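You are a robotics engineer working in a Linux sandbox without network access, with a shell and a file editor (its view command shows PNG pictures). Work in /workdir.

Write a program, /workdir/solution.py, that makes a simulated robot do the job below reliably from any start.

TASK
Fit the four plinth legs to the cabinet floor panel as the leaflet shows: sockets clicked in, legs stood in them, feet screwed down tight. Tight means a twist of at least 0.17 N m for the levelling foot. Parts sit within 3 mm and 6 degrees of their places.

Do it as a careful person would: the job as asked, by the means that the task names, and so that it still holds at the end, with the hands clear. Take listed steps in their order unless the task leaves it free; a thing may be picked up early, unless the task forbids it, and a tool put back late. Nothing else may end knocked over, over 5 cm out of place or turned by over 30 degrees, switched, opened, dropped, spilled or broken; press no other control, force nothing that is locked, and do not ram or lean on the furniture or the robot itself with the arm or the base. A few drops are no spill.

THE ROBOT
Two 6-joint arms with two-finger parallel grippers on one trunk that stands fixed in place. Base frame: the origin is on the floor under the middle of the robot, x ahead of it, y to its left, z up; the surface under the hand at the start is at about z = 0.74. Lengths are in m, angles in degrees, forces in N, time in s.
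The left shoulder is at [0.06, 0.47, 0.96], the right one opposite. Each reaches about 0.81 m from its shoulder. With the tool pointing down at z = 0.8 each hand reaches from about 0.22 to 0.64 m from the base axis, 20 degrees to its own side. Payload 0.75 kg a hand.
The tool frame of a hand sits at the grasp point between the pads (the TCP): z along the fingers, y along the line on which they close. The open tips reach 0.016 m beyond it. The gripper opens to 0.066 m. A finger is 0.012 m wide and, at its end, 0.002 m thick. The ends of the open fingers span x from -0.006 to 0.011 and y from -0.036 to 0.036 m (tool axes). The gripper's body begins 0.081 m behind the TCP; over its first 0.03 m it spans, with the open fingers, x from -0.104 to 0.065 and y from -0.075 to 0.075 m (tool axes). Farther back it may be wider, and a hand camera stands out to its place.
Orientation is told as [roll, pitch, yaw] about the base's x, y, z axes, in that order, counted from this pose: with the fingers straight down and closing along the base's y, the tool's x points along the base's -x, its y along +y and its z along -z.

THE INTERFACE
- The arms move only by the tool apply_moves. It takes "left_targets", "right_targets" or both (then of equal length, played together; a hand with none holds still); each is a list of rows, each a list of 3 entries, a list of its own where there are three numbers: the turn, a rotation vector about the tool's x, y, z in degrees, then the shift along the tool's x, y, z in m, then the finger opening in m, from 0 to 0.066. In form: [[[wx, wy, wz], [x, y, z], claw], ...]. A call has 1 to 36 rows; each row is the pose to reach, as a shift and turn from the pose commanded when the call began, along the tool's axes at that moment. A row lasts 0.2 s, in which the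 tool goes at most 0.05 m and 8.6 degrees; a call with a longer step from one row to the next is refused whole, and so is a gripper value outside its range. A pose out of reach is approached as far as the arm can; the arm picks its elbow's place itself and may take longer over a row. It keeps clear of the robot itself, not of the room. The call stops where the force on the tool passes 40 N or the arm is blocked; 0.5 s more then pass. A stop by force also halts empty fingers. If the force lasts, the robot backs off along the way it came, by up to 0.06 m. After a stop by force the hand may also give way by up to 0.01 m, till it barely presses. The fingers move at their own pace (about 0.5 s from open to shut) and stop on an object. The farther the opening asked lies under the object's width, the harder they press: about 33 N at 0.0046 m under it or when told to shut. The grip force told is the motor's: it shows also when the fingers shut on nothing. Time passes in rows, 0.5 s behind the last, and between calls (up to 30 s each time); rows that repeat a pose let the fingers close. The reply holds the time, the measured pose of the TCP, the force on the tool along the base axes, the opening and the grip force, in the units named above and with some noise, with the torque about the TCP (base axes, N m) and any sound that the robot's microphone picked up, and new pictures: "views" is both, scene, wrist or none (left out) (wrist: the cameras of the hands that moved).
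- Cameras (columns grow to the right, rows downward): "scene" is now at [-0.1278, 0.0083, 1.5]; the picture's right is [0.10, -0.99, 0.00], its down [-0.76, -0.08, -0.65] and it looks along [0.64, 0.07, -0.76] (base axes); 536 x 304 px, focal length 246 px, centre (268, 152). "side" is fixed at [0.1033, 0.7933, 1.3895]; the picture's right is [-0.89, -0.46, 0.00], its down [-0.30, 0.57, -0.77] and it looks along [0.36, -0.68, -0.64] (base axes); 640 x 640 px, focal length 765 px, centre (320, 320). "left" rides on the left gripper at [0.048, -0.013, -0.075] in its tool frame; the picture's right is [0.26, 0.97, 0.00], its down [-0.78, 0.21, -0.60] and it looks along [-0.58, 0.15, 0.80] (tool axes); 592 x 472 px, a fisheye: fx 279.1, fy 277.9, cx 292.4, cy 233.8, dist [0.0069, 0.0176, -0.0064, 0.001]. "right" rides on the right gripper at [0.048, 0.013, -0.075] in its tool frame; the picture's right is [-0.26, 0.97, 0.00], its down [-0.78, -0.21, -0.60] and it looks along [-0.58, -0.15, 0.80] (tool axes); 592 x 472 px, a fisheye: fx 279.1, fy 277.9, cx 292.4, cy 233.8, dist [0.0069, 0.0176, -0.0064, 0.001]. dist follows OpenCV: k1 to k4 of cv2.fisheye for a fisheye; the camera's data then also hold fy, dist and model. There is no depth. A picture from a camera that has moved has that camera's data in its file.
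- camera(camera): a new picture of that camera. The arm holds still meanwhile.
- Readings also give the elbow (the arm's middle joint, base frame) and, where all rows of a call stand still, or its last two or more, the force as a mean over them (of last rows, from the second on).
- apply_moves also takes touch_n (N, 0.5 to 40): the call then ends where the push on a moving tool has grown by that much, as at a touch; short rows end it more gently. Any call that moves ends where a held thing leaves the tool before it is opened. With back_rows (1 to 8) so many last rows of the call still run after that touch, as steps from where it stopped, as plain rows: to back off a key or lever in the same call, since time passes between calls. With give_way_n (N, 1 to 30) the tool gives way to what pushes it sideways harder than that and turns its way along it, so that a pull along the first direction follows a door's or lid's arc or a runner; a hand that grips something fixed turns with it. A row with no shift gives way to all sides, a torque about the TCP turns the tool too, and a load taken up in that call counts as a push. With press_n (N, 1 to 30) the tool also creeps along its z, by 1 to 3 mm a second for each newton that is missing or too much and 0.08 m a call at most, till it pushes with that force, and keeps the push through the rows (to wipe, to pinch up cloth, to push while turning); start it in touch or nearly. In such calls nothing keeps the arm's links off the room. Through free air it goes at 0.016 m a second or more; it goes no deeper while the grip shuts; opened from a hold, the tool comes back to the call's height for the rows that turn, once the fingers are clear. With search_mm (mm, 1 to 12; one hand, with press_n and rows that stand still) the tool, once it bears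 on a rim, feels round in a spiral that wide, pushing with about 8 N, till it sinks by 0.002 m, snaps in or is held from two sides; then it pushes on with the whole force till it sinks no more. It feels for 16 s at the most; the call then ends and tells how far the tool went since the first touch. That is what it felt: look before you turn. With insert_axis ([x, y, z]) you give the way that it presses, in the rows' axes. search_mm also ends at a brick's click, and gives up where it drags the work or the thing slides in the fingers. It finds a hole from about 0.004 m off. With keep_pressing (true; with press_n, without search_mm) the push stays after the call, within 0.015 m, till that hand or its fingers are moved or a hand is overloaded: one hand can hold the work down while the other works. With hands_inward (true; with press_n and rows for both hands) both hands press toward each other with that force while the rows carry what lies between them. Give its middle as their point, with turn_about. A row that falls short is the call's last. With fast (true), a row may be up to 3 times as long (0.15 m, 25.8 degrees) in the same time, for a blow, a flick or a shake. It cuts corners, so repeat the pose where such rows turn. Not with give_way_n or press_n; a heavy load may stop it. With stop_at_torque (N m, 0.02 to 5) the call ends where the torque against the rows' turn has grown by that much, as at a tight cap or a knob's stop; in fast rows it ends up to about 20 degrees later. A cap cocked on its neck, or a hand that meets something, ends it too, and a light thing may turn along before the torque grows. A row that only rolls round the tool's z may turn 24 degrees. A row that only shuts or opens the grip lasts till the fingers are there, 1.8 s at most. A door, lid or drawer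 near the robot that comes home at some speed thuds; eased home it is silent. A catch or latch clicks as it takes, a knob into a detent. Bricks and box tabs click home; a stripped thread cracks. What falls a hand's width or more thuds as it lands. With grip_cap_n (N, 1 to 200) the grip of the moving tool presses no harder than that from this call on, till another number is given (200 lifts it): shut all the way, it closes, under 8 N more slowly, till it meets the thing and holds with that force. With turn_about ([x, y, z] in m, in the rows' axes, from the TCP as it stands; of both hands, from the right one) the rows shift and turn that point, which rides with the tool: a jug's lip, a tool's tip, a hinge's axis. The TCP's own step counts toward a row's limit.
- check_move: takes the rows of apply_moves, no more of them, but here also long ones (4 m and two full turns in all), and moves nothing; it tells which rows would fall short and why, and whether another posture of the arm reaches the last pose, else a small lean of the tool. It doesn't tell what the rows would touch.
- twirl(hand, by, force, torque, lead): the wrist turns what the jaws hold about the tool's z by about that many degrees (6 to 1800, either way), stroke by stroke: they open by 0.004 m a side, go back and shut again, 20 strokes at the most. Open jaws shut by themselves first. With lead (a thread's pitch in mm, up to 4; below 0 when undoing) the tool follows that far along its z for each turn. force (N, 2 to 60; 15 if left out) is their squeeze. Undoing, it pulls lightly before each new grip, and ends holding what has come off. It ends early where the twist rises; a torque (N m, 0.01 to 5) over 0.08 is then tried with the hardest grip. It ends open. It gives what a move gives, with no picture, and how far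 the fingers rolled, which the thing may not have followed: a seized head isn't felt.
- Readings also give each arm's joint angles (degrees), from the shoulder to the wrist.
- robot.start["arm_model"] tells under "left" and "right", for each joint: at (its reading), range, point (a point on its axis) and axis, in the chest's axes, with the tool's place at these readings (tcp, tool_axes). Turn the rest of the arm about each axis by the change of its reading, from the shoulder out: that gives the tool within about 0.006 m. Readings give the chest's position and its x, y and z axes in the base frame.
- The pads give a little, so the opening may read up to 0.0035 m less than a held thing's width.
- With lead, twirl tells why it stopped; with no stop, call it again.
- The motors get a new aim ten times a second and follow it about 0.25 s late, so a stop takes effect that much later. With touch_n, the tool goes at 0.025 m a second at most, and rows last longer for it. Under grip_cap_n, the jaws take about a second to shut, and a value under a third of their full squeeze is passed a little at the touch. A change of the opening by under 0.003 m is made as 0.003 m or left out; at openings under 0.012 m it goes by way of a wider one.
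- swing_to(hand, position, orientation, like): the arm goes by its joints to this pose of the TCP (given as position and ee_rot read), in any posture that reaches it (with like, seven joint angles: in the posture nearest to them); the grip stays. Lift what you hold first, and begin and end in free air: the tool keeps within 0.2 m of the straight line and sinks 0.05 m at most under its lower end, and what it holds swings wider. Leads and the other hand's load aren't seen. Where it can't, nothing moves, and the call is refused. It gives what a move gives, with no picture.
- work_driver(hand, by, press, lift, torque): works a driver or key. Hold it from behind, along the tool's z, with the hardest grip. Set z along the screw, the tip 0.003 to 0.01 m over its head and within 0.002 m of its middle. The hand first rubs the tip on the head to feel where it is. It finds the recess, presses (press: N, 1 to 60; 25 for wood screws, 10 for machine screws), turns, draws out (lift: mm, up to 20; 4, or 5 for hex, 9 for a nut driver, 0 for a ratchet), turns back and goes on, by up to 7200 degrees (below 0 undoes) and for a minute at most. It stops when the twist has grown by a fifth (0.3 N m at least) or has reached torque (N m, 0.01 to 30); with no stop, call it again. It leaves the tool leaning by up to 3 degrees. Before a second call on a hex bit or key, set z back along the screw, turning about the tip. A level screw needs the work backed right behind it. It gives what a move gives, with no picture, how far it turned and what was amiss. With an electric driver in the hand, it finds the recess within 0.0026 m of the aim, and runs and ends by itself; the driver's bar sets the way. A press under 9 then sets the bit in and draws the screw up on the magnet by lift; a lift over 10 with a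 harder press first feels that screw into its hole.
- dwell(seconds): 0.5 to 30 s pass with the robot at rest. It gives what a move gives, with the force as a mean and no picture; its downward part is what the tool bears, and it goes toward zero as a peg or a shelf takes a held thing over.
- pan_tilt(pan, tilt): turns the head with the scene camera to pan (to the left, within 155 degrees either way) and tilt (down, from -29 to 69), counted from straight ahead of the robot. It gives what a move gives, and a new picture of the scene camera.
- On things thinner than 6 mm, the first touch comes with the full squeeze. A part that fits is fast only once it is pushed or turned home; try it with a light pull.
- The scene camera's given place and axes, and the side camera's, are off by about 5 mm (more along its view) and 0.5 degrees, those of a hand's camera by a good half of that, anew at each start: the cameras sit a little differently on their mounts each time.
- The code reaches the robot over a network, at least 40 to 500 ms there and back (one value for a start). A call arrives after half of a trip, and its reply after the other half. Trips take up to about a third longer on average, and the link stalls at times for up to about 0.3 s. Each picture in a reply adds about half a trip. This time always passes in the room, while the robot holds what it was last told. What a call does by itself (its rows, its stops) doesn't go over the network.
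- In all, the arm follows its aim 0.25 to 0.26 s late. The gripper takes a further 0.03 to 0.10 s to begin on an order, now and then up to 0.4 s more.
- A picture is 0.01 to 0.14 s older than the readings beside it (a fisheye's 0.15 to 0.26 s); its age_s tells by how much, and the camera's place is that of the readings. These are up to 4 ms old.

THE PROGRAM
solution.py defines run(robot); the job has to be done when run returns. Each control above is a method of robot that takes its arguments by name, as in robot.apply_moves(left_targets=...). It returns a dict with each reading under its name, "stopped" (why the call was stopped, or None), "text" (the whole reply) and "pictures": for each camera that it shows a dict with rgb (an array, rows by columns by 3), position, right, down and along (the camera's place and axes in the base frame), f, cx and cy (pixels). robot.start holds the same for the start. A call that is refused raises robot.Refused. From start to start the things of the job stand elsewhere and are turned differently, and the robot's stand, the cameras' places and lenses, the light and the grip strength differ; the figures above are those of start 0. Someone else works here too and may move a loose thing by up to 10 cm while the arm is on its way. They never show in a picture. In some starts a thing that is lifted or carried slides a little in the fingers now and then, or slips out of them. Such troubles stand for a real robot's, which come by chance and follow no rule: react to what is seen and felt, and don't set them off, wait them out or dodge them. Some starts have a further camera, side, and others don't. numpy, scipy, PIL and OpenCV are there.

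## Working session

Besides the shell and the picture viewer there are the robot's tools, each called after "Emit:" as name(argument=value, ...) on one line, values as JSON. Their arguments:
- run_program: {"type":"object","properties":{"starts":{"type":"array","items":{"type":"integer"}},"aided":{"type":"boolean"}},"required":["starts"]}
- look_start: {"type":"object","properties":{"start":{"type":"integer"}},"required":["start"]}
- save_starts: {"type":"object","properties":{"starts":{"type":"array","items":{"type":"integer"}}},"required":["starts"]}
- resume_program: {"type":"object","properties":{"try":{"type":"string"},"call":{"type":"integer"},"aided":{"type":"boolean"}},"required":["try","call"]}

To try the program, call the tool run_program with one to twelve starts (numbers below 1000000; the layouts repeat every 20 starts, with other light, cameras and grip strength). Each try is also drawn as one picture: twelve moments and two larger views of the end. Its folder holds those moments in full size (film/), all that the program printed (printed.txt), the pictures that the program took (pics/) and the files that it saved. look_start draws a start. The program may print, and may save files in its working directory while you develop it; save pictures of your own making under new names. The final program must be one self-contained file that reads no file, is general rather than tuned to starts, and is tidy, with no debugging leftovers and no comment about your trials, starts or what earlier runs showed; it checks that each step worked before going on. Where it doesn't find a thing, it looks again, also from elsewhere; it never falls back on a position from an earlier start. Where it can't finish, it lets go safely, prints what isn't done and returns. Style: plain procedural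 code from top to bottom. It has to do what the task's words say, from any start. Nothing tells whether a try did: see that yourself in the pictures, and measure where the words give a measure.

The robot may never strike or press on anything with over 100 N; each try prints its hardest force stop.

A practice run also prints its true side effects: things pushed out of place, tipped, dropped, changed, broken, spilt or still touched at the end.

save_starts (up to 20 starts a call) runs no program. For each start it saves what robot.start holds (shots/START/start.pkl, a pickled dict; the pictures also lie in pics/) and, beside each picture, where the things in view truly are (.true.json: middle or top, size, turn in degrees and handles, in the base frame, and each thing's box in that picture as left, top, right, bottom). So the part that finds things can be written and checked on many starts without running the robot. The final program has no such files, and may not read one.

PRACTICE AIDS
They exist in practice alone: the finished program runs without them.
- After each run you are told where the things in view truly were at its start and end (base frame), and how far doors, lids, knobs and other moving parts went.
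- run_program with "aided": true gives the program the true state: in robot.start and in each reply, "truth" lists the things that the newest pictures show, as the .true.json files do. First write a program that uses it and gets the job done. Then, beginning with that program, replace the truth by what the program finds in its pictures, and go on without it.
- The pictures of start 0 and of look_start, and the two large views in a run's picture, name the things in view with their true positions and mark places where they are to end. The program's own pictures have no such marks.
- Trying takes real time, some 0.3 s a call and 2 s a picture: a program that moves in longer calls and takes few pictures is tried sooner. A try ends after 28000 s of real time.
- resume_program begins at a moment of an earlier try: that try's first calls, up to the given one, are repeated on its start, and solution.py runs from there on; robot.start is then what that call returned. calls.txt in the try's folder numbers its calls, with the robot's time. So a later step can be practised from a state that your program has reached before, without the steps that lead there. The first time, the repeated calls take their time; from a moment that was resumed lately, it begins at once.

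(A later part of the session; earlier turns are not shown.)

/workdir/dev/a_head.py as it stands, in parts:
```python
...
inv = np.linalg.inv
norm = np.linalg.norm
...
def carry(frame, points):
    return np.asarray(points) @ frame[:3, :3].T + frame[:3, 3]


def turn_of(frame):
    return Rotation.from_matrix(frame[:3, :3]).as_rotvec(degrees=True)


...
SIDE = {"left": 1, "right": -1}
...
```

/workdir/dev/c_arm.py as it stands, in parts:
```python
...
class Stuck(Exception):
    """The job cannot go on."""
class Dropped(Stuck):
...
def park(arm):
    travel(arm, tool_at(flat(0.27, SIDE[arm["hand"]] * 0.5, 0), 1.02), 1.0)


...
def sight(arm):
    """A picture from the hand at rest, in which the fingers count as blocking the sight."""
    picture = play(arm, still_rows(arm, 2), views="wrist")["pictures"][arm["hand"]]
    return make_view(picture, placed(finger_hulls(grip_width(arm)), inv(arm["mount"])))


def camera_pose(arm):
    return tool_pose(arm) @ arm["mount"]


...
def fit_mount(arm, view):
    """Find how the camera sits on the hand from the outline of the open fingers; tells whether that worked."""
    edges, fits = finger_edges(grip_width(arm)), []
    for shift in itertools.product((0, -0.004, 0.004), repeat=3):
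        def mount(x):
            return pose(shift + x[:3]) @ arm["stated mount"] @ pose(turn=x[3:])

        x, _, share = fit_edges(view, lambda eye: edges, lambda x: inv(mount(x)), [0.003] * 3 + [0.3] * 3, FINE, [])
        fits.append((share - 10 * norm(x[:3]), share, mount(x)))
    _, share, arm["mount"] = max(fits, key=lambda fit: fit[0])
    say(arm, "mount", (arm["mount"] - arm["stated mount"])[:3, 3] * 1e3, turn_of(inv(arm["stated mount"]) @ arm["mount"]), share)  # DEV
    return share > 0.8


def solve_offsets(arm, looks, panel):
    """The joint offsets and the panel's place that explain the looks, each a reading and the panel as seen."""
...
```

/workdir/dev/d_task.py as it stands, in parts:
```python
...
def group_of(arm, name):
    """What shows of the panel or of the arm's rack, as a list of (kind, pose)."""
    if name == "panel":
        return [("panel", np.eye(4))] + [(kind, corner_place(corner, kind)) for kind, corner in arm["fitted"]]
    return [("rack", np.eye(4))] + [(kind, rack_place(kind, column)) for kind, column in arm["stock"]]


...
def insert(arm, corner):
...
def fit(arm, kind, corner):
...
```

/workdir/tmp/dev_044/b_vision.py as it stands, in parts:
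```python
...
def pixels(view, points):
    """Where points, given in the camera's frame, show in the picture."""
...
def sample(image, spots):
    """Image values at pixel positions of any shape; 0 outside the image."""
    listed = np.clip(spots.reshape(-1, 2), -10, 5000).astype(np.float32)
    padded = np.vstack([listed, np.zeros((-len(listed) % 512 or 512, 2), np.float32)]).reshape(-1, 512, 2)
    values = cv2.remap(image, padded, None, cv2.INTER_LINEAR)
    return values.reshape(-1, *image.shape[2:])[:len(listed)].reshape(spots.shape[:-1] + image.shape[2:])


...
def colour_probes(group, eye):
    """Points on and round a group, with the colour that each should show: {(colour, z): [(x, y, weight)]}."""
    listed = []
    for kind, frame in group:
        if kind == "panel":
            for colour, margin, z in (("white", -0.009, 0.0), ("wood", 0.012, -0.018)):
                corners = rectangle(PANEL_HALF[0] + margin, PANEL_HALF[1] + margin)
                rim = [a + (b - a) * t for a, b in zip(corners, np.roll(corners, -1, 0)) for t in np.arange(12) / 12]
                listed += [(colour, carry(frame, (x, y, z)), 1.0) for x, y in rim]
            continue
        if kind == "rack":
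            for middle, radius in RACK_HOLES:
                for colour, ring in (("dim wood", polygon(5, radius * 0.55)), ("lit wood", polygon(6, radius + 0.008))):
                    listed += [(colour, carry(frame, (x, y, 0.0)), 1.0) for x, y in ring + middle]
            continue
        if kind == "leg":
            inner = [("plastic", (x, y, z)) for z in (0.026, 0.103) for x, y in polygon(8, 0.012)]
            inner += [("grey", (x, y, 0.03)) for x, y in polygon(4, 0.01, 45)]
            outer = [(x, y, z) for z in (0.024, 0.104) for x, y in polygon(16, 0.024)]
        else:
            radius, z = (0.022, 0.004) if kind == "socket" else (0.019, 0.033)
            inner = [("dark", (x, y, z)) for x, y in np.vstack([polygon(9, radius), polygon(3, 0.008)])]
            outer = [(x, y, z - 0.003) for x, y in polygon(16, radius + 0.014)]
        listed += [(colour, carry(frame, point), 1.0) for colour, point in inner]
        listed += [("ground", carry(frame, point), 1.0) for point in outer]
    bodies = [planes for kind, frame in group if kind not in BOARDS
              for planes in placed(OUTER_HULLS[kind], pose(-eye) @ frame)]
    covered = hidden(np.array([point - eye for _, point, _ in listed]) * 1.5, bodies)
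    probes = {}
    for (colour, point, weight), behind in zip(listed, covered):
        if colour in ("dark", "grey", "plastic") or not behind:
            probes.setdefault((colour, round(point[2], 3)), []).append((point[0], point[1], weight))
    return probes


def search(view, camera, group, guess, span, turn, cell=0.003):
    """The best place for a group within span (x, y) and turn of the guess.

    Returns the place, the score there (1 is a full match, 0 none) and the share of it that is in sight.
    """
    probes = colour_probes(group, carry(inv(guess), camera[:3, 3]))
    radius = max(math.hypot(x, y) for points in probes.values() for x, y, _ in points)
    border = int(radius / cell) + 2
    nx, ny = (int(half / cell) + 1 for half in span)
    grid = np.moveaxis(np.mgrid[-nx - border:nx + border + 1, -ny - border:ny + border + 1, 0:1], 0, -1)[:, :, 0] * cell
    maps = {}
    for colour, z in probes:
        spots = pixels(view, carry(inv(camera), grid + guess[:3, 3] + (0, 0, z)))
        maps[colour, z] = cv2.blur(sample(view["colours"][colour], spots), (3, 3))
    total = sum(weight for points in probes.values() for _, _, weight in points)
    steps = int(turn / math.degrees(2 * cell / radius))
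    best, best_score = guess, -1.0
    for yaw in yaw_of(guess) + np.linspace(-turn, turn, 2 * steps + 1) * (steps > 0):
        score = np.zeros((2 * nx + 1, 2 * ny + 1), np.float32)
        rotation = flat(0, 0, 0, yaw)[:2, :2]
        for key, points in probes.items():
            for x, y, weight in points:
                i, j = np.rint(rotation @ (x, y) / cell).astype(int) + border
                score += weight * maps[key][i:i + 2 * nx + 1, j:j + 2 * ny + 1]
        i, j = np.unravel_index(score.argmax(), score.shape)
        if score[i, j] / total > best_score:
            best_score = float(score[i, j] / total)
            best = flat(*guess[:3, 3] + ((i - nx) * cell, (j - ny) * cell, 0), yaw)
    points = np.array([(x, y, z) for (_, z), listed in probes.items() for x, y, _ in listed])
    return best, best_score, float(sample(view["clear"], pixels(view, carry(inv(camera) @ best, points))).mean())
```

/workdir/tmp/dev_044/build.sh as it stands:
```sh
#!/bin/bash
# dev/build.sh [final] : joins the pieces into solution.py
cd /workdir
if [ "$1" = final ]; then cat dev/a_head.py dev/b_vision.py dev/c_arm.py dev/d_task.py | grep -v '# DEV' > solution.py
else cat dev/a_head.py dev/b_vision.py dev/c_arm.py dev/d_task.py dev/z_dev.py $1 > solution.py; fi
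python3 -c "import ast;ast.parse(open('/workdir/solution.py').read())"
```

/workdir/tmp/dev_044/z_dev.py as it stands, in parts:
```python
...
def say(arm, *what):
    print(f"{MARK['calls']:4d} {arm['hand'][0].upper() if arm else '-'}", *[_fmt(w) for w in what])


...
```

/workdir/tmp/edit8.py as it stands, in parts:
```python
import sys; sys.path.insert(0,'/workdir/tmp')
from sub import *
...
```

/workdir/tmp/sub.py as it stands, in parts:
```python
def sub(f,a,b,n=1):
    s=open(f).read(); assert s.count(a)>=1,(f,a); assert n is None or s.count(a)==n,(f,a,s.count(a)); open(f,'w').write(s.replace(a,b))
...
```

```bash
cd /workdir && cat dev/d_task.py
```

```text
# ---------------------------------------------------------------- finding the panel and the racks

def corner_place(corner, kind):
    return flat(corner[0] * CORNER[0], corner[1] * CORNER[1], SEAT_Z[kind])


def rack_place(kind, column):
    return flat(RACK_ROWS[kind][0], column * RACK_COLUMN, RACK_ROWS[kind][1])


def group_of(arm, name):
    """What shows of the panel or of the arm's rack, as a list of (kind, pose)."""
    if name == "panel":
        return [("panel", np.eye(4))] + [(kind, corner_place(corner, kind)) for kind, corner in arm["fitted"]]
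    return [("rack", np.eye(4))] + [(kind, rack_place(kind, column)) for kind, column in arm["stock"]]


def survey(arm, name):
    """Find the panel or the arm's rack roughly with the head camera, turning the head if need be."""
    side = SIDE[arm["hand"]] * (name == "rack")
    guess = flat(0.5, side * 0.38, PANEL_Z if name == "panel" else RACK_Z)
    for pan, tilt in ((0, 50), (25 * (side or 1), 45), (-15 * (side or 1), 55)):
        picture = arm["robot"].pan_tilt(pan=pan, tilt=tilt)["pictures"]["scene"]
        place, score, _ = search(make_view(picture), stated_pose(picture), group_of(arm, name), guess, (0.25, 0.3), 45, 0.004)
        say(arm, "survey", name, place, score)  # DEV
        if score > 0.3:
            arm[name] = place
            return
    raise Stuck(f"the {name} is not to be seen")


def calibrate(arm):
    """Find the arm's joint offsets by looking at the panel from several poses."""
    side, looks, group = SIDE[arm["hand"]], [], group_of(arm, "panel")
    poses = ((-0.09, 0.13, 0.19, 0, 0), (-0.08, 0.15, 0.14, -40, 0), (-0.06, 0.13, 0.13, -10, 20),
             (-0.08, 0.13, 0.09, 0, 0), (-0.09, 0.13, 0.13, 30, 0))
    for attempt in range(4):
        survey(arm, "panel")
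        looks = []
        for x, y, height, yaw, tilt in poses:
            target = tool_at(arm["panel"] @ flat(x - 0.015 * attempt, side * y, 0), height, side * yaw, tilt)
            travel(arm, within_reach(arm, target), 0.0 if looks else CLEAR_Z)
            view = sight(arm)
            if not looks and not fit_mount(arm, view):
                break
            camera, guess = camera_pose(arm), arm["panel"]
            if not looks:
                guess = search(view, camera, group, guess, (0.13, 0.13), 15, 0.004)[0]
            seen, _, share = fit_free(view, group, inv(camera) @ guess, [0.015] * 3 + [4] * 3, WIDE)
            say(arm, "cal", share)  # DEV
            if share < 0.85:
                break
            looks.append((arm["reading"], seen))
            offsets, panel, worst = solve_offsets(arm, looks, arm["panel"])
            say(arm, "cal", offsets, panel, worst)  # DEV
            if worst > 2.5:
                break
            arm["offsets"], arm["panel"] = offsets, panel
        else:
            return
        park(arm)
    raise Stuck("the hand's camera does not make out the panel")


def find(arm, name, view, wide=False):
    """Update the place of the panel or of the rack from a view; tells whether it was found."""
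    group, guess = group_of(arm, name), arm[name]
    if wide:
        guess, score, seen = search(view, camera_pose(arm), group, guess, (0.13, 0.13), 25)
        say(arm, " search", name, guess, score, seen)  # DEV
    fits = []
    for reaches in (FINE, WIDE):
        fits.append(fit_standing(arm, view, group, guess, reaches))
        if fits[-1][3] > 0.9:
            break
    place, trim, count, share = max(fits, key=lambda fit: fit[3])
    found = share > (0.65 if len(group) > 5 else 0.75)
    say(arm, " find", name, place, count, share, len(fits), "trim", trim * (1, 1, 1e3), "" if found else "FAILED")  # DEV
    if found:
        arm[name], arm["trim"] = place, trim
    return found


def overlook(arm, name, spot):
    """Find the panel or the rack from above a spot on it; failing that, from other poses and with the head camera."""
    side = SIDE[arm["hand"]]
    for attempt, (x, y, yaw) in enumerate(((0, 0, 0), (-0.06, 0.06, -15), (-0.03, -0.05, 10), (0, 0, 0), (-0.06, 0.04, 0))):
        if attempt == 3:
            park(arm)
            survey(arm, name)
        above = flat(*carry(arm[name], spot)[:2] + (x, side * y), 0)
        travel(arm, within_reach(arm, tool_at(above, 0.99, side * yaw, 15 * bool(arm["held"]))), CLEAR_Z)
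        view = look(arm)
        if name == "panel" and find(arm, name, view) or find(arm, name, view, wide=True):
            return
    raise Stuck(f"the {name} is not to be found")


def fit_part(view, kind, guess, spread, spins=(0,), shape=None):
    """The pose of one part in the camera's frame, free to shift and to turn about the place of the grip."""
    middle = pose((0, 0, GRIP_Z[kind]))
    fits = [fit_free(view, [(shape or kind, inv(middle))], guess @ flat(0, 0, 0, spin) @ middle, spread, FINE)
            for spin in spins]
    seen, count, share = max(fits, key=lambda fit: fit[2])
    return seen @ inv(middle), count, share


def look(arm):
    """A view from the hand. It also shows how a held part sits in the fingers, which then blocks the sight too."""
    view = sight(arm)
    if not arm["held"]:
        return view
    kind, grip = arm["held"]
    shape, spins = ("whole leg", (0, -20, 20)) if kind == "leg" else (kind, (0,))
    spread = (0.002, 0.002, 0.002, 1.5, 1.5, {"socket": 1.0, "leg": 6.0, "foot": 4.0}[kind])
    fits = []
    for slide in SLIDES:
        fits.append(fit_part(view, kind, inv(arm["mount"]) @ slide @ grip, spread, spins, shape))
        if fits[-1][2] > 0.8:
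            break
    seen, count, share = max(fits, key=lambda fit: fit[2])
    change = arm["mount"] @ seen @ inv(grip)  # DEV
    say(arm, " held", kind, change[:3, 3] * 1e3, turn_of(change), count, share, len(fits), round(grip_width(arm) * 1e3, 1), "" if share > 0.6 else "FAILED")  # DEV
    if share < 0.6:
        raise Stuck(f"the {kind} does not sit right in the fingers")
    arm["held"] = kind, arm["mount"] @ seen
    return dict(view, blockers=view["blockers"] + placed(OUTER_HULLS[shape], seen))


# ---------------------------------------------------------------- taking a part

def overreach(arm, tool):
    return max(0.0, stretch(arm, tool) - LONGEST_REACH)


def best_spin(arm, kind, seat, grip):
    """Of the turns of a part that fit its seat alike, the handiest one, after its cost."""
    options = []
    for spin in range(-180, 180, SYMMETRY[kind]):
        tool = raised(seat, ENTRY_Z[kind] - SEAT_Z[kind] + 0.02) @ flat(0, 0, 0, spin) @ grip
        if abs(yaw_of(tool)) <= 90:
            options.append((abs(yaw_of(tool)) / 5 + 1e4 * overreach(arm, tool), spin))
    return min(options)


def plan_grip(arm, kind, part, seat):
    """The most upright grip that reaches both places, as the tool's pose in the part's frame."""
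    options = []
    for tilt in range(20 if kind == "leg" else 0, 55, 5):
        for yaw in GRIP_YAWS[kind]:
            grip = tool_at(np.eye(4), GRIP_Z[kind], yaw, tilt)
            cost = tilt + abs(yaw_of(part @ grip)) / 10 + 1e4 * overreach(arm, raised(part, 0.05) @ grip)
            options.append((cost + best_spin(arm, kind, seat, grip)[0], grip))
    return min(options, key=lambda option: option[0])[1]


def find_in_rack(arm, view, kind, guess):
    """The place of one part, which sits loosely in the rack; None if it does not show there."""
    spins = {"socket": (0, -20, 20), "leg": (0,), "foot": (0, -10, 10)}[kind]
    fits = [fit_standing(arm, view, [(kind, np.eye(4))], guess @ flat(0, 0, 0, spin), FINE, 6) for spin in spins]
    place, trim, count, share = max(fits, key=lambda fit: fit[3])
    say(arm, " part", kind, inv(guess) @ place, count, share, "" if share > 0.7 else "FAILED")  # DEV
    if share < 0.7:
        return None
    arm["trim"] = trim
    return flat(*place[:3, 3], yaw_of(guess) + wrap(yaw_of(place) - yaw_of(guess), min(60, SYMMETRY[kind])))


def lift(arm, heights):
    """Raise the tool in steps, each of which makes up for the sideways drift of the last."""
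    start = tool_pose(arm)
    for height in heights:
        move(arm, within_reach(arm, raised(start, height)))


def grasp(arm, kind, part, grip):
    """Close on a part from just above it; tells whether the fingers hold it."""
    settle(arm, part @ grip @ pose((0, 0, -0.012)), 0.003, 3)
    settle(arm, part @ grip, 0.0015, 4)
    set_opening(arm, 0.0)
    held = inv(tool_pose(arm)) @ part
    say(arm, " grasped", (grip @ held)[:3, 3] * 1e3, turn_of(held @ grip), grip_width(arm) * 1e3)  # DEV
    if abs(grip_width(arm) - GRIP_WIDTH[kind]) > 0.003:
        let_go(arm)
        return False
    held[1, 3] -= carry(held, (0, 0, GRIP_Z[kind]))[1]
    arm["held"] = kind, held
    return True


def let_go(arm):
    arm["held"] = None
    tool = tool_pose(arm)
    set_opening(arm, OPEN)
    for back in (0.012, 0.03, 0.06):
        move(arm, within_reach(arm, tool @ pose((0, 0, -back))))


def take(arm, kind, corner):
    """Take a part of this kind from the rack, gripped so that it can be fitted at the corner."""
    column = min((column for other, column in arm["stock"] if other == kind), key=lambda c: c * SIDE[arm["hand"]])
    slot, seat = rack_place(kind, column), arm["panel"] @ corner_place(corner, kind)
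    for _ in range(4):
        overlook(arm, "rack", (slot[0, 3] / 2 - 0.03, 0, 0))
        part = arm["rack"] @ slot
        for back in (0.07, 0.04):
            grip = plan_grip(arm, kind, part, seat)
            settle(arm, within_reach(arm, part @ grip @ pose((0, 0, -back))), 0.004, 3)
            view = sight(arm)
            if back > 0.05 and find(arm, "rack", view):
                part = arm["rack"] @ slot
            part = find_in_rack(arm, view, kind, part)
            if part is None:
                break
        say(arm, "take", kind, column, corner, turn_of(grip @ DOWN))  # DEV
        if part is not None and grasp(arm, kind, part, grip):
            arm["slot"], arm["taken at"] = (kind, column), tool_pose(arm)
            arm["stock"].remove(arm["slot"])
            lift(arm, (0.012, 0.026, 0.05))
            return
    raise Stuck(f"no {kind} could be taken from the rack")


# ---------------------------------------------------------------- fitting a part

def part_pose(arm):
    return tool_pose(arm) @ arm["held"][1]


def seat_pose(arm, corner):
    kind, grip = arm["held"]
    seat = arm["panel"] @ corner_place(corner, kind)
    return seat @ flat(0, 0, 0, best_spin(arm, kind, seat, inv(grip))[1])


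def over_seat(arm, seat, gap):
    """The tool's pose with the held part upright over its seat, a gap short of entering."""
    kind, grip = arm["held"]
    return raised(seat, ENTRY_Z[kind] - SEAT_Z[kind] + gap) @ inv(grip)


def gap_left(arm, seat):
    """How far the held part still is from entering its seat; below zero once it is in."""
    kind = arm["held"][0]
    return part_pose(arm)[2, 3] - seat[2, 3] + SEAT_Z[kind] - ENTRY_Z[kind]


def push(arm, force, rows, **options):
    """Push the held part along its own axis."""
    axis = -arm["held"][1][:3, 2]
    return play(arm, still_rows(arm, rows), press_n=force, insert_axis=axis.round(3).tolist(), **options)


def line_up(arm, corner):
    """Bring the held part just over its seat, which is returned; None if the panel is not where it was."""
    kind = arm["held"][0]
    ahead = pose((0.0 if kind == "leg" else -0.04, 0, 0))
    travel(arm, within_reach(arm, over_seat(arm, seat_pose(arm, corner), 0.035) @ ahead), CARRY_Z[kind])
    if not find(arm, "panel", look(arm)):
        return None
    settle(arm, over_seat(arm, seat_pose(arm, corner), 0.014), 0.002, 4)
    if not find(arm, "panel", look(arm)):
        return None
    return seat_pose(arm, corner)


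def enter(arm, seat):
    """Lower the held part into its seat, feeling for it if need be; tells whether it went in."""
    for gap in (0.014, 0.01, 0.007, 0.005, 0.003, 0.001, -0.001):
        if gap_left(arm, seat) > gap - 0.001:
            move(arm, over_seat(arm, seat, gap))
    say(arm, "  at", inv(seat) @ part_pose(arm))  # DEV
    push(arm, 7, 8)
    say(arm, "  gap", gap_left(arm, seat) * 1e3, inv(seat) @ part_pose(arm))  # DEV
    if gap_left(arm, seat) > -0.007:
        push(arm, 10, 10, search_mm=4)
        say(arm, "  gap", gap_left(arm, seat) * 1e3, inv(seat) @ part_pose(arm))  # DEV
    return gap_left(arm, seat) < -0.007


def click_in(arm):
    """Press a socket till it clicks and ease off again; tells whether it did."""
    for force in (20, 26, 30, 34):
        if "snap" not in arm["sounds"]:
            push(arm, force, 10)
    push(arm, 5, 10)
    return "snap" in arm["sounds"]


def insert(arm, corner):
    kind, arm["sounds"] = arm["held"][0], ""
    for nudge in NUDGES:
        seat = line_up(arm, corner)
        if seat is None:
            overlook(arm, "panel", (-0.08, corner[1] * 0.12, 0))
        elif enter(arm, pose(nudge) @ seat) and (kind != "socket" or click_in(arm)):
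            return
        else:
            lift(arm, (0.01, 0.02, 0.035))
    raise Stuck(f"the {kind} does not go in")


def screw_down(arm, foot):
    """Turn a foot down stroke by stroke, with the open hand centred on it anew each time; tells whether it is tight."""
    tight = 0
    for _ in range(24):
        settle(arm, tool_at(flat(*foot[:3, 3]), 0.034, 45 + wrap(yaw_of(foot), 30)), 0.003, 3)
        view, camera = sight(arm), camera_pose(arm)
        seen, _, share = fit_part(view, "foot", inv(camera) @ flat(*foot[:3, 3], yaw_of(foot)),
                                  (0.003, 0.003, 0.003, 0.5, 0.5, 6), (0, 10, 20))
        if share < 0.6:
            return False
        foot = camera @ seen
        settle(arm, tool_at(flat(*foot[:3, 3]), 0.034, 45 + wrap(yaw_of(foot), 30)), 0.001, 3)
        reply = arm["reading"] = arm["robot"].twirl(hand=arm["hand"], by=140, lead=3, torque=FOOT_TORQUE)
        say(arm, "  twirl", foot, share, (inv(flat(*foot[:3, 3])) @ tool_pose(arm))[:3, 3] * 1e3, extra_text(reply))  # DEV
        tight = tight + 1 if "torque asked" in reply["text"] else 0
        if tight == 2:
            return True
    return False


def seated(arm, kind, corner):
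    """Look whether a part stands upright at its place on the panel; from two poses before saying no."""
    for attempt in range(2):
        if attempt:
            overlook(arm, "panel", corner_place(corner, kind)[:3, 3] - (0.04, 0, 0))
        view = sight(arm)
        if not find(arm, "panel", view):
            continue
        base = inv(camera_pose(arm)) @ arm["panel"] @ corner_place(corner, "socket")
        fits = [fit_free(view, [(kind, flat(0, 0, SEAT_Z[kind], spin))], base, (0.0007, 0.0007, 0.003, 1, 1, 5), FINE)
                for spin in ((0, 10, 20) if kind == "foot" else (0,))]
        seen, count, share = max(fits, key=lambda fit: fit[2])
        error = inv(base) @ seen
        good = share > (0.45 if kind == "leg" else 0.6) and -0.005 < error[2, 3] < 0.003 and lean_of(error) < 4
        say(arm, " seated", kind, error, count, share, "" if good else "FAILED")  # DEV
        say_truth(kind if kind != "leg" else "plinth", arm["panel"] @ corner_place(corner, kind))  # DEV
        if good:
            return True
    return False


def fit(arm, kind, corner):
    for _ in range(4):
        try:
            take(arm, kind, corner)
            insert(arm, corner)
            break
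        except Dropped:
            say(arm, "DROPPED", kind, tool_pose(arm))  # DEV
            let_go(arm)
            say_parts(kind)  # DEV
            arm["stock"].append(arm["slot"])
    else:
        raise Stuck(f"the {kind} keeps slipping out of the fingers")
    done = True
    if kind == "foot":
        foot, arm["held"] = part_pose(arm), None
        set_opening(arm, OPEN)
        done = screw_down(arm, foot)
    elif kind == "leg":
        push(arm, 10, 10)
        push(arm, 6, 5)
    let_go(arm)
    arm["fitted"].append((kind, corner))
    if not (seated(arm, kind, corner) and done):
        arm["fitted"].pop()
        raise Stuck(f"the {kind} is not home")


# ---------------------------------------------------------------- moving the panel

def outline_of(frame, half):
    return carry(frame, np.c_[rectangle(*half), np.zeros(4)])[:, :2]


def rack_gap(arm, panel):
    """How far the panel keeps from the arm's rack."""
    gaps = []
    for first, first_half, second, second_half in ((panel, PANEL_HALF, arm["rack"], RACK_HALF),
                                                   (arm["rack"], RACK_HALF, panel, PANEL_HALF)):
        corners = outline_of(inv(first) @ second, second_half)
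        gaps += [*corners.min(0) - first_half, *-corners.max(0) - first_half]
    return max(gaps)


def screwing_pose(arm, panel):
    return tool_at(panel @ corner_place((FAR, SIDE[arm["hand"]]), "foot"), GRIP_Z["foot"] + 0.045)


def short_of_askew(panel):
    return max(0.0, min(yaw_of(panel) - ASKEW[0], ASKEW[1] - yaw_of(panel)))


def partway(shift, part):
    return pose(part * shift[:3, 3], part * turn_of(shift))


def plan_pull(arms):
    """The least shift of the panel, in its own frame, that sets it askew with its far corners within easy reach
    and that a straight push can undo."""
    def cost(shift):
        end, (back, aside) = arms[0]["panel"] @ shift, inv(shift)[:2, 3]
        total = norm(shift[:2, 3]) + abs(yaw_of(shift)) * 0.003 + 2 * max(0.0, abs(aside) - 0.015)
        total += 0.04 * short_of_askew(end)
        total += 5 * max(0.0, NEAREST_X - outline_of(end, PANEL_HALF)[:, 0].min())
        for arm in arms:
            gap = min(rack_gap(arm, arm["panel"] @ partway(shift, part)) for part in (0.5, 1))
            total += 20 * max(0.0, stretch(arm, screwing_pose(arm, arm["panel"] @ shift)) + 0.012 - LONGEST_REACH)
            total += 20 * max(0.0, 0.015 - gap) + 5 * max(0.0, 0.012 - rack_gap(arm, end @ flat(back, 0, 0)))
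        return total

    return min((flat(x, y, 0, yaw) for x in np.arange(0, -0.22, -0.01) for y in np.arange(-0.07, 0.071, 0.01)
                for yaw in range(-24, 13, 2)), key=cost)


def move_both(arms, targets, pace):
    count = max(len(rows_to(arm, target, pace)) for arm, target in zip(arms, targets))
    rows = {arm["hand"] + "_targets": rows_to(arm, target, pace, count) for arm, target in zip(arms, targets)}
    reading = arms[0]["robot"].apply_moves(views="none", **rows)
    for arm in arms:
        arm["reading"] = reading
        trace_move(arm, rows[arm["hand"] + "_targets"], {})  # DEV


def hover_hook(arm, hook):
    """Bring the shut fingers just over a near socket."""
    for _ in range(3):
        overlook(arm, "panel", hook[:3, 3])
        settle(arm, within_reach(arm, raised(arm["panel"] @ hook, 0.05)), 0.005)
        if find(arm, "panel", sight(arm)):
            set_opening(arm, 0.0)
            settle(arm, raised(arm["panel"] @ hook, 0.02), 0.002)
            return
    raise Stuck("the panel is not to be found")


def pull_panel(arms):
    """Draw the panel nearer, with the shut fingers of each hand in a near socket."""
    hooks = [tool_at(corner_place((NEAR, SIDE[arm["hand"]]), "socket"), 0.034) @ pose((-0.003, 0, 0)) for arm in arms]
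    for arm, hook in zip(arms, hooks):
        hover_hook(arm, hook)
        settle(arm, arm["panel"] @ hook, 0.003, 3)
    shift = plan_pull(arms)
    say(None, "pull", shift)  # DEV
    steps = 3 + int((norm(shift[:3, 3]) + abs(yaw_of(shift)) * 0.003) / 0.015)
    for part in (*np.linspace(0, 1, steps)[1:], 1.0):
        move_both(arms, [arm["panel"] @ partway(shift, part) @ hook for arm, hook in zip(arms, hooks)], 0.006)
    ends = [pose((0.004, 0, 0)) @ tool_pose(arm) for arm in arms]
    for height in (0.004, 0.01, 0.02, 0.07):
        move_both(arms, [raised(end, height) for end in ends], 0.02)
    for arm in arms:
        arm["panel"] = arm["panel"] @ shift
        set_opening(arm, OPEN)
        if not seated(arm, "socket", (NEAR, SIDE[arm["hand"]])):
            raise Stuck("a socket came loose")
        say(arm, " stretch", stretch(arm, screwing_pose(arm, arm["panel"])) * 1e3, "gap", rack_gap(arm, arm["panel"]) * 1e3)  # DEV
        park(arm)


def on_arc(distance, bend):
    """The shift after a push along an arc that bends by so many degrees a metre."""
    return flat(distance, distance * math.radians(bend * distance) / 2, 0, bend * distance)


def plan_push(arms):
    """The push, as distance and bend, that brings the panel nearest to where it was at first and leaves it askew."""
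    def cost(option):
        distance, bend = option
        end = arms[0]["panel"] @ on_arc(distance, bend)
        gap = min(rack_gap(arm, arm["panel"] @ on_arc(distance * part, bend)) for arm in arms for part in (0.5, 1))
        miss = norm((end - arms[0]["home"])[:2, 3])
        return miss + 2 * max(0.0, 0.008 - gap) + 0.005 * short_of_askew(end) + 0.0002 * abs(bend)

    return min(((distance, bend) for distance in np.arange(0, 0.22, 0.005) for bend in (0, -20, 20, -40, 40)), key=cost)


def push_panel_back(arms):
    """Undo the pull, with the open fingers of the first hand against the panel's near edge."""
    arm, other = arms
    pusher = tool_at(flat(-PANEL_HALF[0] - 0.006, 0, 0), 0.004)
    overlook(arm, "panel", (-0.1, 0.05, 0))
    for _ in range(3):
        (distance, bend), before = plan_push(arms), arm["panel"]
        say(arm, "push back", distance * 1e3, bend, inv(arm["home"]) @ before)  # DEV
        if distance < 0.02:
            return
        start = before @ flat(-0.014, 0, 0) @ pusher
        travel(arm, raised(start, 0.04), CLEAR_Z)
        settle(arm, start, 0.002)
        if tool_pose(arm)[2, 3] < start[2, 3] + 0.005:
            for ahead in (*np.arange(0.015, distance, 0.015), distance, distance):
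                arm["panel"] = before @ on_arc(ahead, bend)
                if move(arm, arm["panel"] @ pusher, 0.006)["stopped"]:
                    break
        move(arm, pose((-0.02, 0, 0.01)) @ tool_pose(arm))
        overlook(arm, "panel", (-0.1, 0.05, 0))
        other["panel"] = other["panel"] @ inv(before) @ arm["panel"]


# ---------------------------------------------------------------- the job

def withdraw(arm):
    """Put back what the hand still holds and take the hand away."""
    try:
        if arm["held"]:
            travel(arm, raised(arm["taken at"], 0.05), CARRY_Z[arm["held"][0]])
            move(arm, arm["taken at"], touch_n=15)
    except Dropped as trouble:
        print("While putting a part back,", trouble)
    if arm["opening"] < OPEN:
        let_go(arm)
    park(arm)


def run(robot):
    robot = Recorder(robot)  # DEV
    fitted = []
    arms = [dict(make_arm(robot, hand), fitted=fitted, stock=[(kind, column) for kind in RACK_ROWS for column in (-1, 1)])
            for hand in HANDS]
    try:
        for arm in arms:
            park(arm)
        for arm in arms:
            survey(arm, "rack")
            calibrate(arm)
            arm["home"] = arm["panel"]
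            park(arm)
        for kind, row in STEPS:
            if (kind, row) == ("socket", FAR):
                pull_panel(arms)
            for arm in arms:
                fit(arm, kind, (row, SIDE[arm["hand"]]))
                park(arm)
        push_panel_back(arms)
        park(arms[0])
        print("Done: four sockets are clicked in, four legs stand in them and four feet are tight.")
    except (Stuck, robot.Refused) as trouble:
        left = [f"{'far' if row == FAR else 'near'} {hand} {kind}" for kind, row in STEPS for hand in HANDS
                if (kind, (row, SIDE[hand])) not in fitted]
        print(f"Stopped: {trouble}. Not done: {', '.join(left) or 'pushing the panel back'}.")
        say(None, "STOPPED")  # DEV
        for arm in arms:
            withdraw(arm)
```

```bash
cd /workdir && cat tmp/sub.py && cat dev/z_dev.py && cat dev/x_drop.py && cat dev/ev.py
```

```text
def sub(f,a,b,n=1):
    s=open(f).read(); assert s.count(a)>=1,(f,a); assert n is None or s.count(a)==n,(f,a,s.count(a)); open(f,'w').write(s.replace(a,b))
def between(f,a,b,new):
    s=open(f).read(); i=s.index(a); j=s.index(b,i) if b else len(s); open(f,'w').write(s[:i]+new+s[j:])


# DEV-only helpers
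import pickle as _pickle
np.set_printoptions(precision=2, suppress=True, linewidth=200)
LOG, FITS, MARK = [], [], {"calls": 0}
VERBOSE = True


class Recorder:
    def __init__(self, robot):
        self._robot, self.start, self.Refused = robot, robot.start, robot.Refused
        LOG.append(("start", {}, self._strip(robot.start)))

    def _strip(self, r):
        r = dict(r)
        if r.get("pictures"):
            r["pictures"] = {c: {k: v for k, v in p.items() if k != "rgb"} for c, p in r["pictures"].items()}
        return r

    def __getattr__(self, name):
        def call(**kw):
            r = getattr(self._robot, name)(**kw)
            MARK["calls"] += 1
            MARK["last"] = r
            if r.get("truth"):
                MARK["truth"] = r["truth"]
            LOG.append((name, kw, self._strip(r)))
            return r
        return call


def dump_log():
    if not MARK.get("replay"):
        _pickle.dump(LOG, open("log.pkl", "wb"))


def trace_fit(view, rows, targets, weight, err, frame):
    if MARK["calls"] in MARK.get("keep", ()):
        FITS.append((MARK["calls"], view, rows, targets, weight, err, frame))


def _fmt(v):
    if isinstance(v, (float, np.floating)):
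        return f"{v:.2f}"
    if isinstance(v, np.ndarray):
        if v.shape == (4, 4):
            return f"<{v[0,3]*1e3:.1f} {v[1,3]*1e3:.1f} {v[2,3]*1e3:.1f} yaw {yaw_of(v):.1f} lean {lean_of(v):.1f}>"
        return "[" + " ".join(f"{x:.1f}" for x in v) + "]"
    return str(v)


def say(arm, *what):
    print(f"{MARK['calls']:4d} {arm['hand'][0].upper() if arm else '-'}", *[_fmt(w) for w in what])


def trace_move(arm, rows, options):
    r, h = arm["reading"], arm["hand"]
    if r["stopped"] or options or MARK.get("moves"):
        t = tool_pose(arm)
        say(arm, "   move", len(rows), np.array(rows[-1][1]) * 1e3, list(options.values()) or "", "->", t[:3, 3] * 1e3, turn_of(t @ DOWN), "F", np.array(r[h + "_force"]), "g", round(grip_width(arm) * 1e3, 1), extra_text(r))


def extra_text(r):
    return " | ".join(l.split("; the commanded")[0] for l in r["text"].split("\n") if l and not l.startswith(("left", "right", "chest", "head", "time", "stops so far")))[:260]


def say_truth(name, near):
    for t in MARK.get("truth", []):
        if name in t["name"] and norm(np.array(t["centre"][:2]) - near[:2, 3]) < 0.06:
            say(None, "   truth", t["name"], t["centre"], t["yaw"], t["tilt"], t["foot_top_z"])


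_lines = []
_print = print


def print(*a):
    _lines.append(" ".join(str(x) for x in a).replace(" lean 0.0>", ">").replace(" 758.0", "").replace(" 768.0", ""))
    if MARK.get("replay"):
        _print(_lines[-1])
    else:
        open("trace.txt", "a").write(_lines[-1] + "\n")
        if not _lines[-1][:4].strip().isdigit():
            _print(_lines[-1])


def say_parts(kind):
    for t in MARK.get("truth", []):
        if kind in t["name"].replace("leg socket", "socket"):
            say(None, "   truth", t["name"], t["centre"], t["yaw"], t["tilt"])


_run = run


def run(robot):
    try:
        _run(robot)
    finally:
        dump_log()


def run(robot):
    import random
    robot = Recorder(robot)
    random.seed(int(robot.start["left_position"][0] * 1e4))
    arms = [dict(make_arm(robot, hand), fitted=[], stock=[(kind, column) for kind in RACK_ROWS for column in (-1, 1)]) for hand in HANDS]
    data = []
    try:
        for arm in arms:
            park(arm)
        for arm in arms:
            survey(arm, "rack"); calibrate(arm); park(arm)
        print(robot.check_move(left_targets=[[[0, 0, 100], [0, 0, 0], 0.066], [[0, 0, 170], [0, 0, 0], 0.066], [[0, 60, 0], [-0.4, 0, 0.1], 0.066]]))
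        for kind in ("socket", "leg", "foot"):
            for arm in arms:
                before = robot.pan_tilt(pan=0, tilt=50)
                corner = (random.choice((-1, 1)), SIDE[arm["hand"]])
                take(arm, kind, corner)
                tool = tool_pose(arm); u = random.random()
                top = raised(tool, CARRY_Z[kind] - tool[2, 3])
                if u < 0.6:
                    move(arm, within_reach(arm, raised(tool, (CARRY_Z[kind] - tool[2, 3]) * u / 0.6)))
                else:
                    move(arm, within_reach(arm, top))
                    goal = over_seat(arm, seat_pose(arm, corner), 0.035)
                    move(arm, within_reach(arm, pose(np.r_[(goal - top)[:2, 3] * (u - 0.6) / 0.4, 0]) @ top))
                at = tool_pose(arm)
                let_go(arm); park(arm)
                after = robot.pan_tilt(pan=0, tilt=50)
                name = {"socket": "leg socket", "leg": "plinth leg", "foot": "levelling foot"}[kind]
                old = [t["centre"] for t in before["truth"] if t["name"] == name]
                new = [t for t in after["truth"] if t["name"] == name and min(norm(np.array(t["centre"]) - o) for o in old) > 0.012]
                print(kind, arm["hand"][0], "u %.2f" % u, (at[:3, 3] * 1e3).round(), [(t["centre"], t["yaw"], t["tilt"]) for t in new])
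                entry = dict(kind=kind, hand=arm["hand"], before=before["pictures"]["scene"], after=after["pictures"]["scene"], truth=new, views=[], slot=arm["slot"], stock=list(arm["stock"]), rack=arm["rack"], panel=arm["panel"])
                data.append(entry)
                for t in new[:1]:
                    x, y, z = t["centre"]
                    a = arms[0] if y > 0 else arms[1]
                    if z < 0.7 or x > 0.75:
                        continue
                    for dx, h, yaw, tilt in ((-0.01, 0.92, 0, 0), (0, 0.9, 50, 0)):
                        travel(a, within_reach(a, tool_at(flat(x + dx, y, 0), h, yaw * -SIDE[a["hand"]], tilt)), CLEAR_Z)
                        view = sight(a)
                        entry["views"].append(dict(picture=a["reading"]["pictures"][a["hand"]], arm={k: v for k, v in a.items() if k not in ("robot", "reading")}, stock=list(a["stock"]), reading={k: v for k, v in a["reading"].items() if k != "pictures"}))
                    park(a)
    except Stuck as e:
        print("stuck", e)
    finally:
        _pickle.dump(data, open("data.pkl", "wb"))
        dump_log()
"""python3 dev/ev.py RUNPREFIX : events per run"""
import sys, glob, pickle, re, numpy as np
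for d in sorted(glob.glob(f'/workdir/runs/{sys.argv[1]}_start*'), key=lambda s: int(s.split('start')[1])):
    T = open(d + '/trace.txt').read().split('\n')
    print('==', d.split('/')[-1], [l for l in T if l and not l[:4].strip().isdigit()])
    L = pickle.load(open(d + '/log.pkl', 'rb')); last = {}
    for i, (n, k, r) in enumerate(L):
        for x in r.get('truth') or []:
            if 'rack' in x['name'] or 'panel' in x['name']:
                key = x['name'][-5:] + ('' if 'panel' in x['name'] else 'L' if x['centre'][1] > 0 else 'R')
                if key in last:
                    dd = (np.array(x['centre'][:2]) - last[key][1]['centre'][:2]) * 1e3
                    if np.hypot(*dd) > 7: print(f'     moved {key} {last[key][0]}-{i} t={r.get("time")} {dd.round()} {x["yaw"] - last[key][1]["yaw"]}')
                last[key] = (i, x)
        if r.get('heard') and r['heard'] != 'snap': print('     heard', i, r['heard'])
    for l in T:
        m = re.search(r'held \w+ \[(.*?)\] \[(.*?)\]', l)
        big = m and (max(abs(float(v)) for v in m[1].split()) > 2.5 or max(abs(float(v)) for v in m[2].split()[:2]) > 2.5)
        if 'FAILED' in l or big or ('stopped in' in l and 'it sank' not in l) or ('went since' in l and 'it sank' not in l): print(l[:220])
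```

```bash
cd /workdir && cat > tmp/e50.py <<'EOF'
import sys; sys.path.insert(0,'/workdir/tmp')
from sub import *
B,C,D='dev/b_vision.py','dev/c_arm.py','dev/d_task.py'
sub(B,'{(colour, z): [(x, y, weight)]}','{(colour, z): [(x, y)]}')
sub(B,'(colour, carry(frame, (x, y, z)), 1.0) for x, y in rim','(colour, carry(frame, (x, y, z))) for x, y in rim')
sub(B,'(colour, carry(frame, (x, y, 0.0)), 1.0) for x, y in ring','(colour, carry(frame, (x, y, 0.0))) for x, y in ring')
sub(B,'(colour, carry(frame, point), 1.0) for colour, point in inner','(colour, carry(frame, point)) for colour, point in inner')
sub(B,'("ground", carry(frame, point), 1.0) for point in outer','("ground", carry(frame, point)) for point in outer')
sub(B,'for _, point, _ in listed','for _, point in listed')
sub(B,'for (colour, point, weight), behind in','for (colour, point), behind in')
sub(B,'append((point[0], point[1], weight))','append(point[:2])')
sub(B,'for points in probes.values() for x, y, _ in points)','for points in probes.values() for x, y in points)')
sub(B,'total = sum(weight for points in probes.values() for _, _, weight in points)','total = sum(len(points) for points in probes.values())')
sub(B,'for x, y, weight in points:','for x, y in points:')
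sub(B,'score += weight * maps','score += maps')
sub(B,'''    points = np.array([(x, y, z) for (_, z), listed in probes.items() for x, y, _ in listed])
    return best, best_score, float(sample(view["clear"], pixels(view, carry(inv(camera) @ best, points))).mean())''','    return best, best_score')
sub(B,'''    """The best place for a group within span (x, y) and turn of the guess.

    Returns the place, the score there (1 is a full match, 0 none) and the share of it that is in sight.
    """''','''    """The best place for a group within span (x, y) and turn of the guess, and its score (1 is a full match)."""''')
sub(D,'place, score, _ = search(','place, score = search(')
sub(D,'''        guess, score, seen = search(view, camera_pose(arm), group, guess, (0.13, 0.13), 25)
        say(arm, " search", name, guess, score, seen)  # DEV''','''        guess = search(view, camera_pose(arm), group, guess, (0.13, 0.13), 25)[0]
        say(arm, " search", name, guess)  # DEV''')
sub(C,'''"""Find how the camera sits on the hand from the outline of the open fingers; tells whether that worked."""''','''"""How the camera sits on the hand, going by the outline of the open fingers, after how well that fits."""''')
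sub(C,'''        fits.append((share - 10 * norm(x[:3]), share, mount(x)))
    _, share, arm["mount"] = max(fits, key=lambda fit: fit[0])
    say(arm, "mount", (arm["mount"] - arm["stated mount"])[:3, 3] * 1e3, turn_of(inv(arm["stated mount"]) @ arm["mount"]), share)  # DEV
    return share > 0.8
''','''        fits.append((share - 10 * norm(x[:3]), mount(x)))
    best = max(fits, key=lambda fit: fit[0])  # DEV
    say(arm, "mount", (best[1] - arm["stated mount"])[:3, 3] * 1e3, turn_of(inv(arm["stated mount"]) @ best[1]), best[0])  # DEV
    return max(fits, key=lambda fit: fit[0])
''')
sub(D,'''    side, looks, group = SIDE[arm["hand"]], [], group_of(arm, "panel")
''','''    side, group, merit = SIDE[arm["hand"]], group_of(arm, "panel"), -1.0
''')
sub(D,'''            if not looks and not fit_mount(arm, view):
                break
''','''            if merit < 0.9:
                merit, arm["mount"] = max((merit, arm["mount"]), fit_mount(arm, view), key=lambda fit: fit[0])
''')
sub(D,'''        else:
            return
        park(arm)
    raise Stuck("the hand's camera does''','''        if len(looks) == len(poses) and merit > 0.75:
            return
        park(arm)
    raise Stuck("the hand's camera does''')
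sub(D,'''            looks.append((arm["reading"], seen))
            offsets, panel, worst = solve_offsets(arm, looks, arm["panel"])
''','''            offsets, panel, worst = solve_offsets(arm, looks + [(arm["reading"], seen)], arm["panel"])
''')
sub(D,'''            arm["offsets"], arm["panel"] = offsets, panel
''','''            looks.append((arm["reading"], seen))
            arm["offsets"], arm["panel"] = offsets, panel
''')
sub(D,'''"""Find the arm's joint offsets by looking at the panel from several poses."""''','''"""Find the arm's joint offsets and its camera's mount by looking at the panel from several poses."""''')
EOF
python3 tmp/e50.py && dev/build.sh && sed -n '/^def calibrate/,/^def find(/p' dev/d_task.py; grep -h " mount " runs/044_*/trace.txt | head -30
```

```text
def calibrate(arm):
    """Find the arm's joint offsets and its camera's mount by looking at the panel from several poses."""
    side, group, merit = SIDE[arm["hand"]], group_of(arm, "panel"), -1.0
    poses = ((-0.09, 0.13, 0.19, 0, 0), (-0.08, 0.15, 0.14, -40, 0), (-0.06, 0.13, 0.13, -10, 20),
             (-0.08, 0.13, 0.09, 0, 0), (-0.09, 0.13, 0.13, 30, 0))
    for attempt in range(4):
        survey(arm, "panel")
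        looks = []
        for x, y, height, yaw, tilt in poses:
            target = tool_at(arm["panel"] @ flat(x - 0.015 * attempt, side * y, 0), height, side * yaw, tilt)
            travel(arm, within_reach(arm, target), 0.0 if looks else CLEAR_Z)
            view = sight(arm)
            if merit < 0.9:
                merit, arm["mount"] = max((merit, arm["mount"]), fit_mount(arm, view), key=lambda fit: fit[0])
            camera, guess = camera_pose(arm), arm["panel"]
            if not looks:
                guess = search(view, camera, group, guess, (0.13, 0.13), 15, 0.004)[0]
            seen, _, share = fit_free(view, group, inv(camera) @ guess, [0.015] * 3 + [4] * 3, WIDE)
            say(arm, "cal", share)  # DEV
            if share < 0.85:
                break
            offsets, panel, worst = solve_offsets(arm, looks + [(arm["reading"], seen)], arm["panel"])
            say(arm, "cal", offsets, panel, worst)  # DEV
            if worst > 2.5:
                break
            looks.append((arm["reading"], seen))
            arm["offsets"], arm["panel"] = offsets, panel
        if len(looks) == len(poses) and merit > 0.75:
            return
        park(arm)
    raise Stuck("the hand's camera does not make out the panel")


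def find(arm, name, view, wide=False):
   7 L mount [0.8 0.9 1.8] [-0.0 0.3 -0.0] 0.85
  28 R mount [0.3 1.6 -3.3] [-0.1 0.1 0.3] 0.99
   9 L mount [2.7 -1.6 1.3] [-0.1 0.0 -0.1] 0.92
  31 R mount [-1.3 0.6 -1.3] [-0.1 -0.1 -0.0] 0.99
   7 L mount [-0.2 -2.1 -0.9] [-0.1 -0.1 0.0] 0.96
  27 R mount [-1.6 -3.5 -0.2] [-0.2 -0.2 -0.1] 0.92
  10 L mount [0.1 0.8 2.4] [-0.2 0.0 -0.2] 1.00
  29 R mount [-2.3 -0.4 6.8] [-0.1 0.0 0.2] 0.89
   8 L mount [4.6 0.1 -1.1] [-0.0 0.1 0.3] 0.86
  30 R mount [-0.1 -0.2 0.6] [-0.1 0.0 0.0] 0.92
   8 L mount [5.4 -3.6 -2.2] [-0.0 0.0 0.1] 0.64
  15 L mount [5.3 -3.7 -2.2] [0.0 0.1 0.0] 0.65
  21 L mount [5.9 -2.6 -1.0] [0.0 -0.3 0.8] 0.74
  40 R mount [1.3 -1.2 -0.0] [-0.1 -0.1 0.1] 0.97
   7 L mount [1.7 -0.1 -1.7] [0.0 0.1 0.1] 1.00
  27 R mount [-3.6 -3.5 2.5] [-0.0 0.1 -0.2] 1.00
   7 L mount [-1.2 -0.5 -1.5] [-0.3 0.0 0.1] 0.86
  27 R mount [-1.4 -2.1 -1.0] [-0.0 -0.2 0.1] 1.00
   8 L mount [0.9 -0.9 -4.8] [-0.2 0.2 0.1] 0.96
  27 R mount [1.9 4.5 -4.6] [-0.1 0.1 -0.0] 0.96
   8 L mount [-2.9 2.6 1.4] [-0.0 0.0 -0.3] 0.51
  15 L mount [-2.9 2.6 1.4] [-0.0 0.0 -0.3] 0.51
  21 L mount [-2.7 2.7 1.4] [0.1 -0.0 -0.3] 0.50
  27 L mount [-4.4 1.8 1.5] [-0.3 0.3 0.1] 0.94
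  45 R mount [3.7 -0.6 0.8] [0.0 -0.2 -0.2] 0.99
   7 L mount [0.6 0.3 1.1] [-0.2 0.0 0.2] 0.94
  27 R mount [1.0 -0.8 -4.4] [-0.1 -0.2 0.1] 0.97
   9 L mount [4.8 0.9 -1.8] [-0.0 0.2 0.3] 0.99
  27 R mount [0.6 1.5 -0.5] [-0.1 0.0 -0.1] 0.93
```

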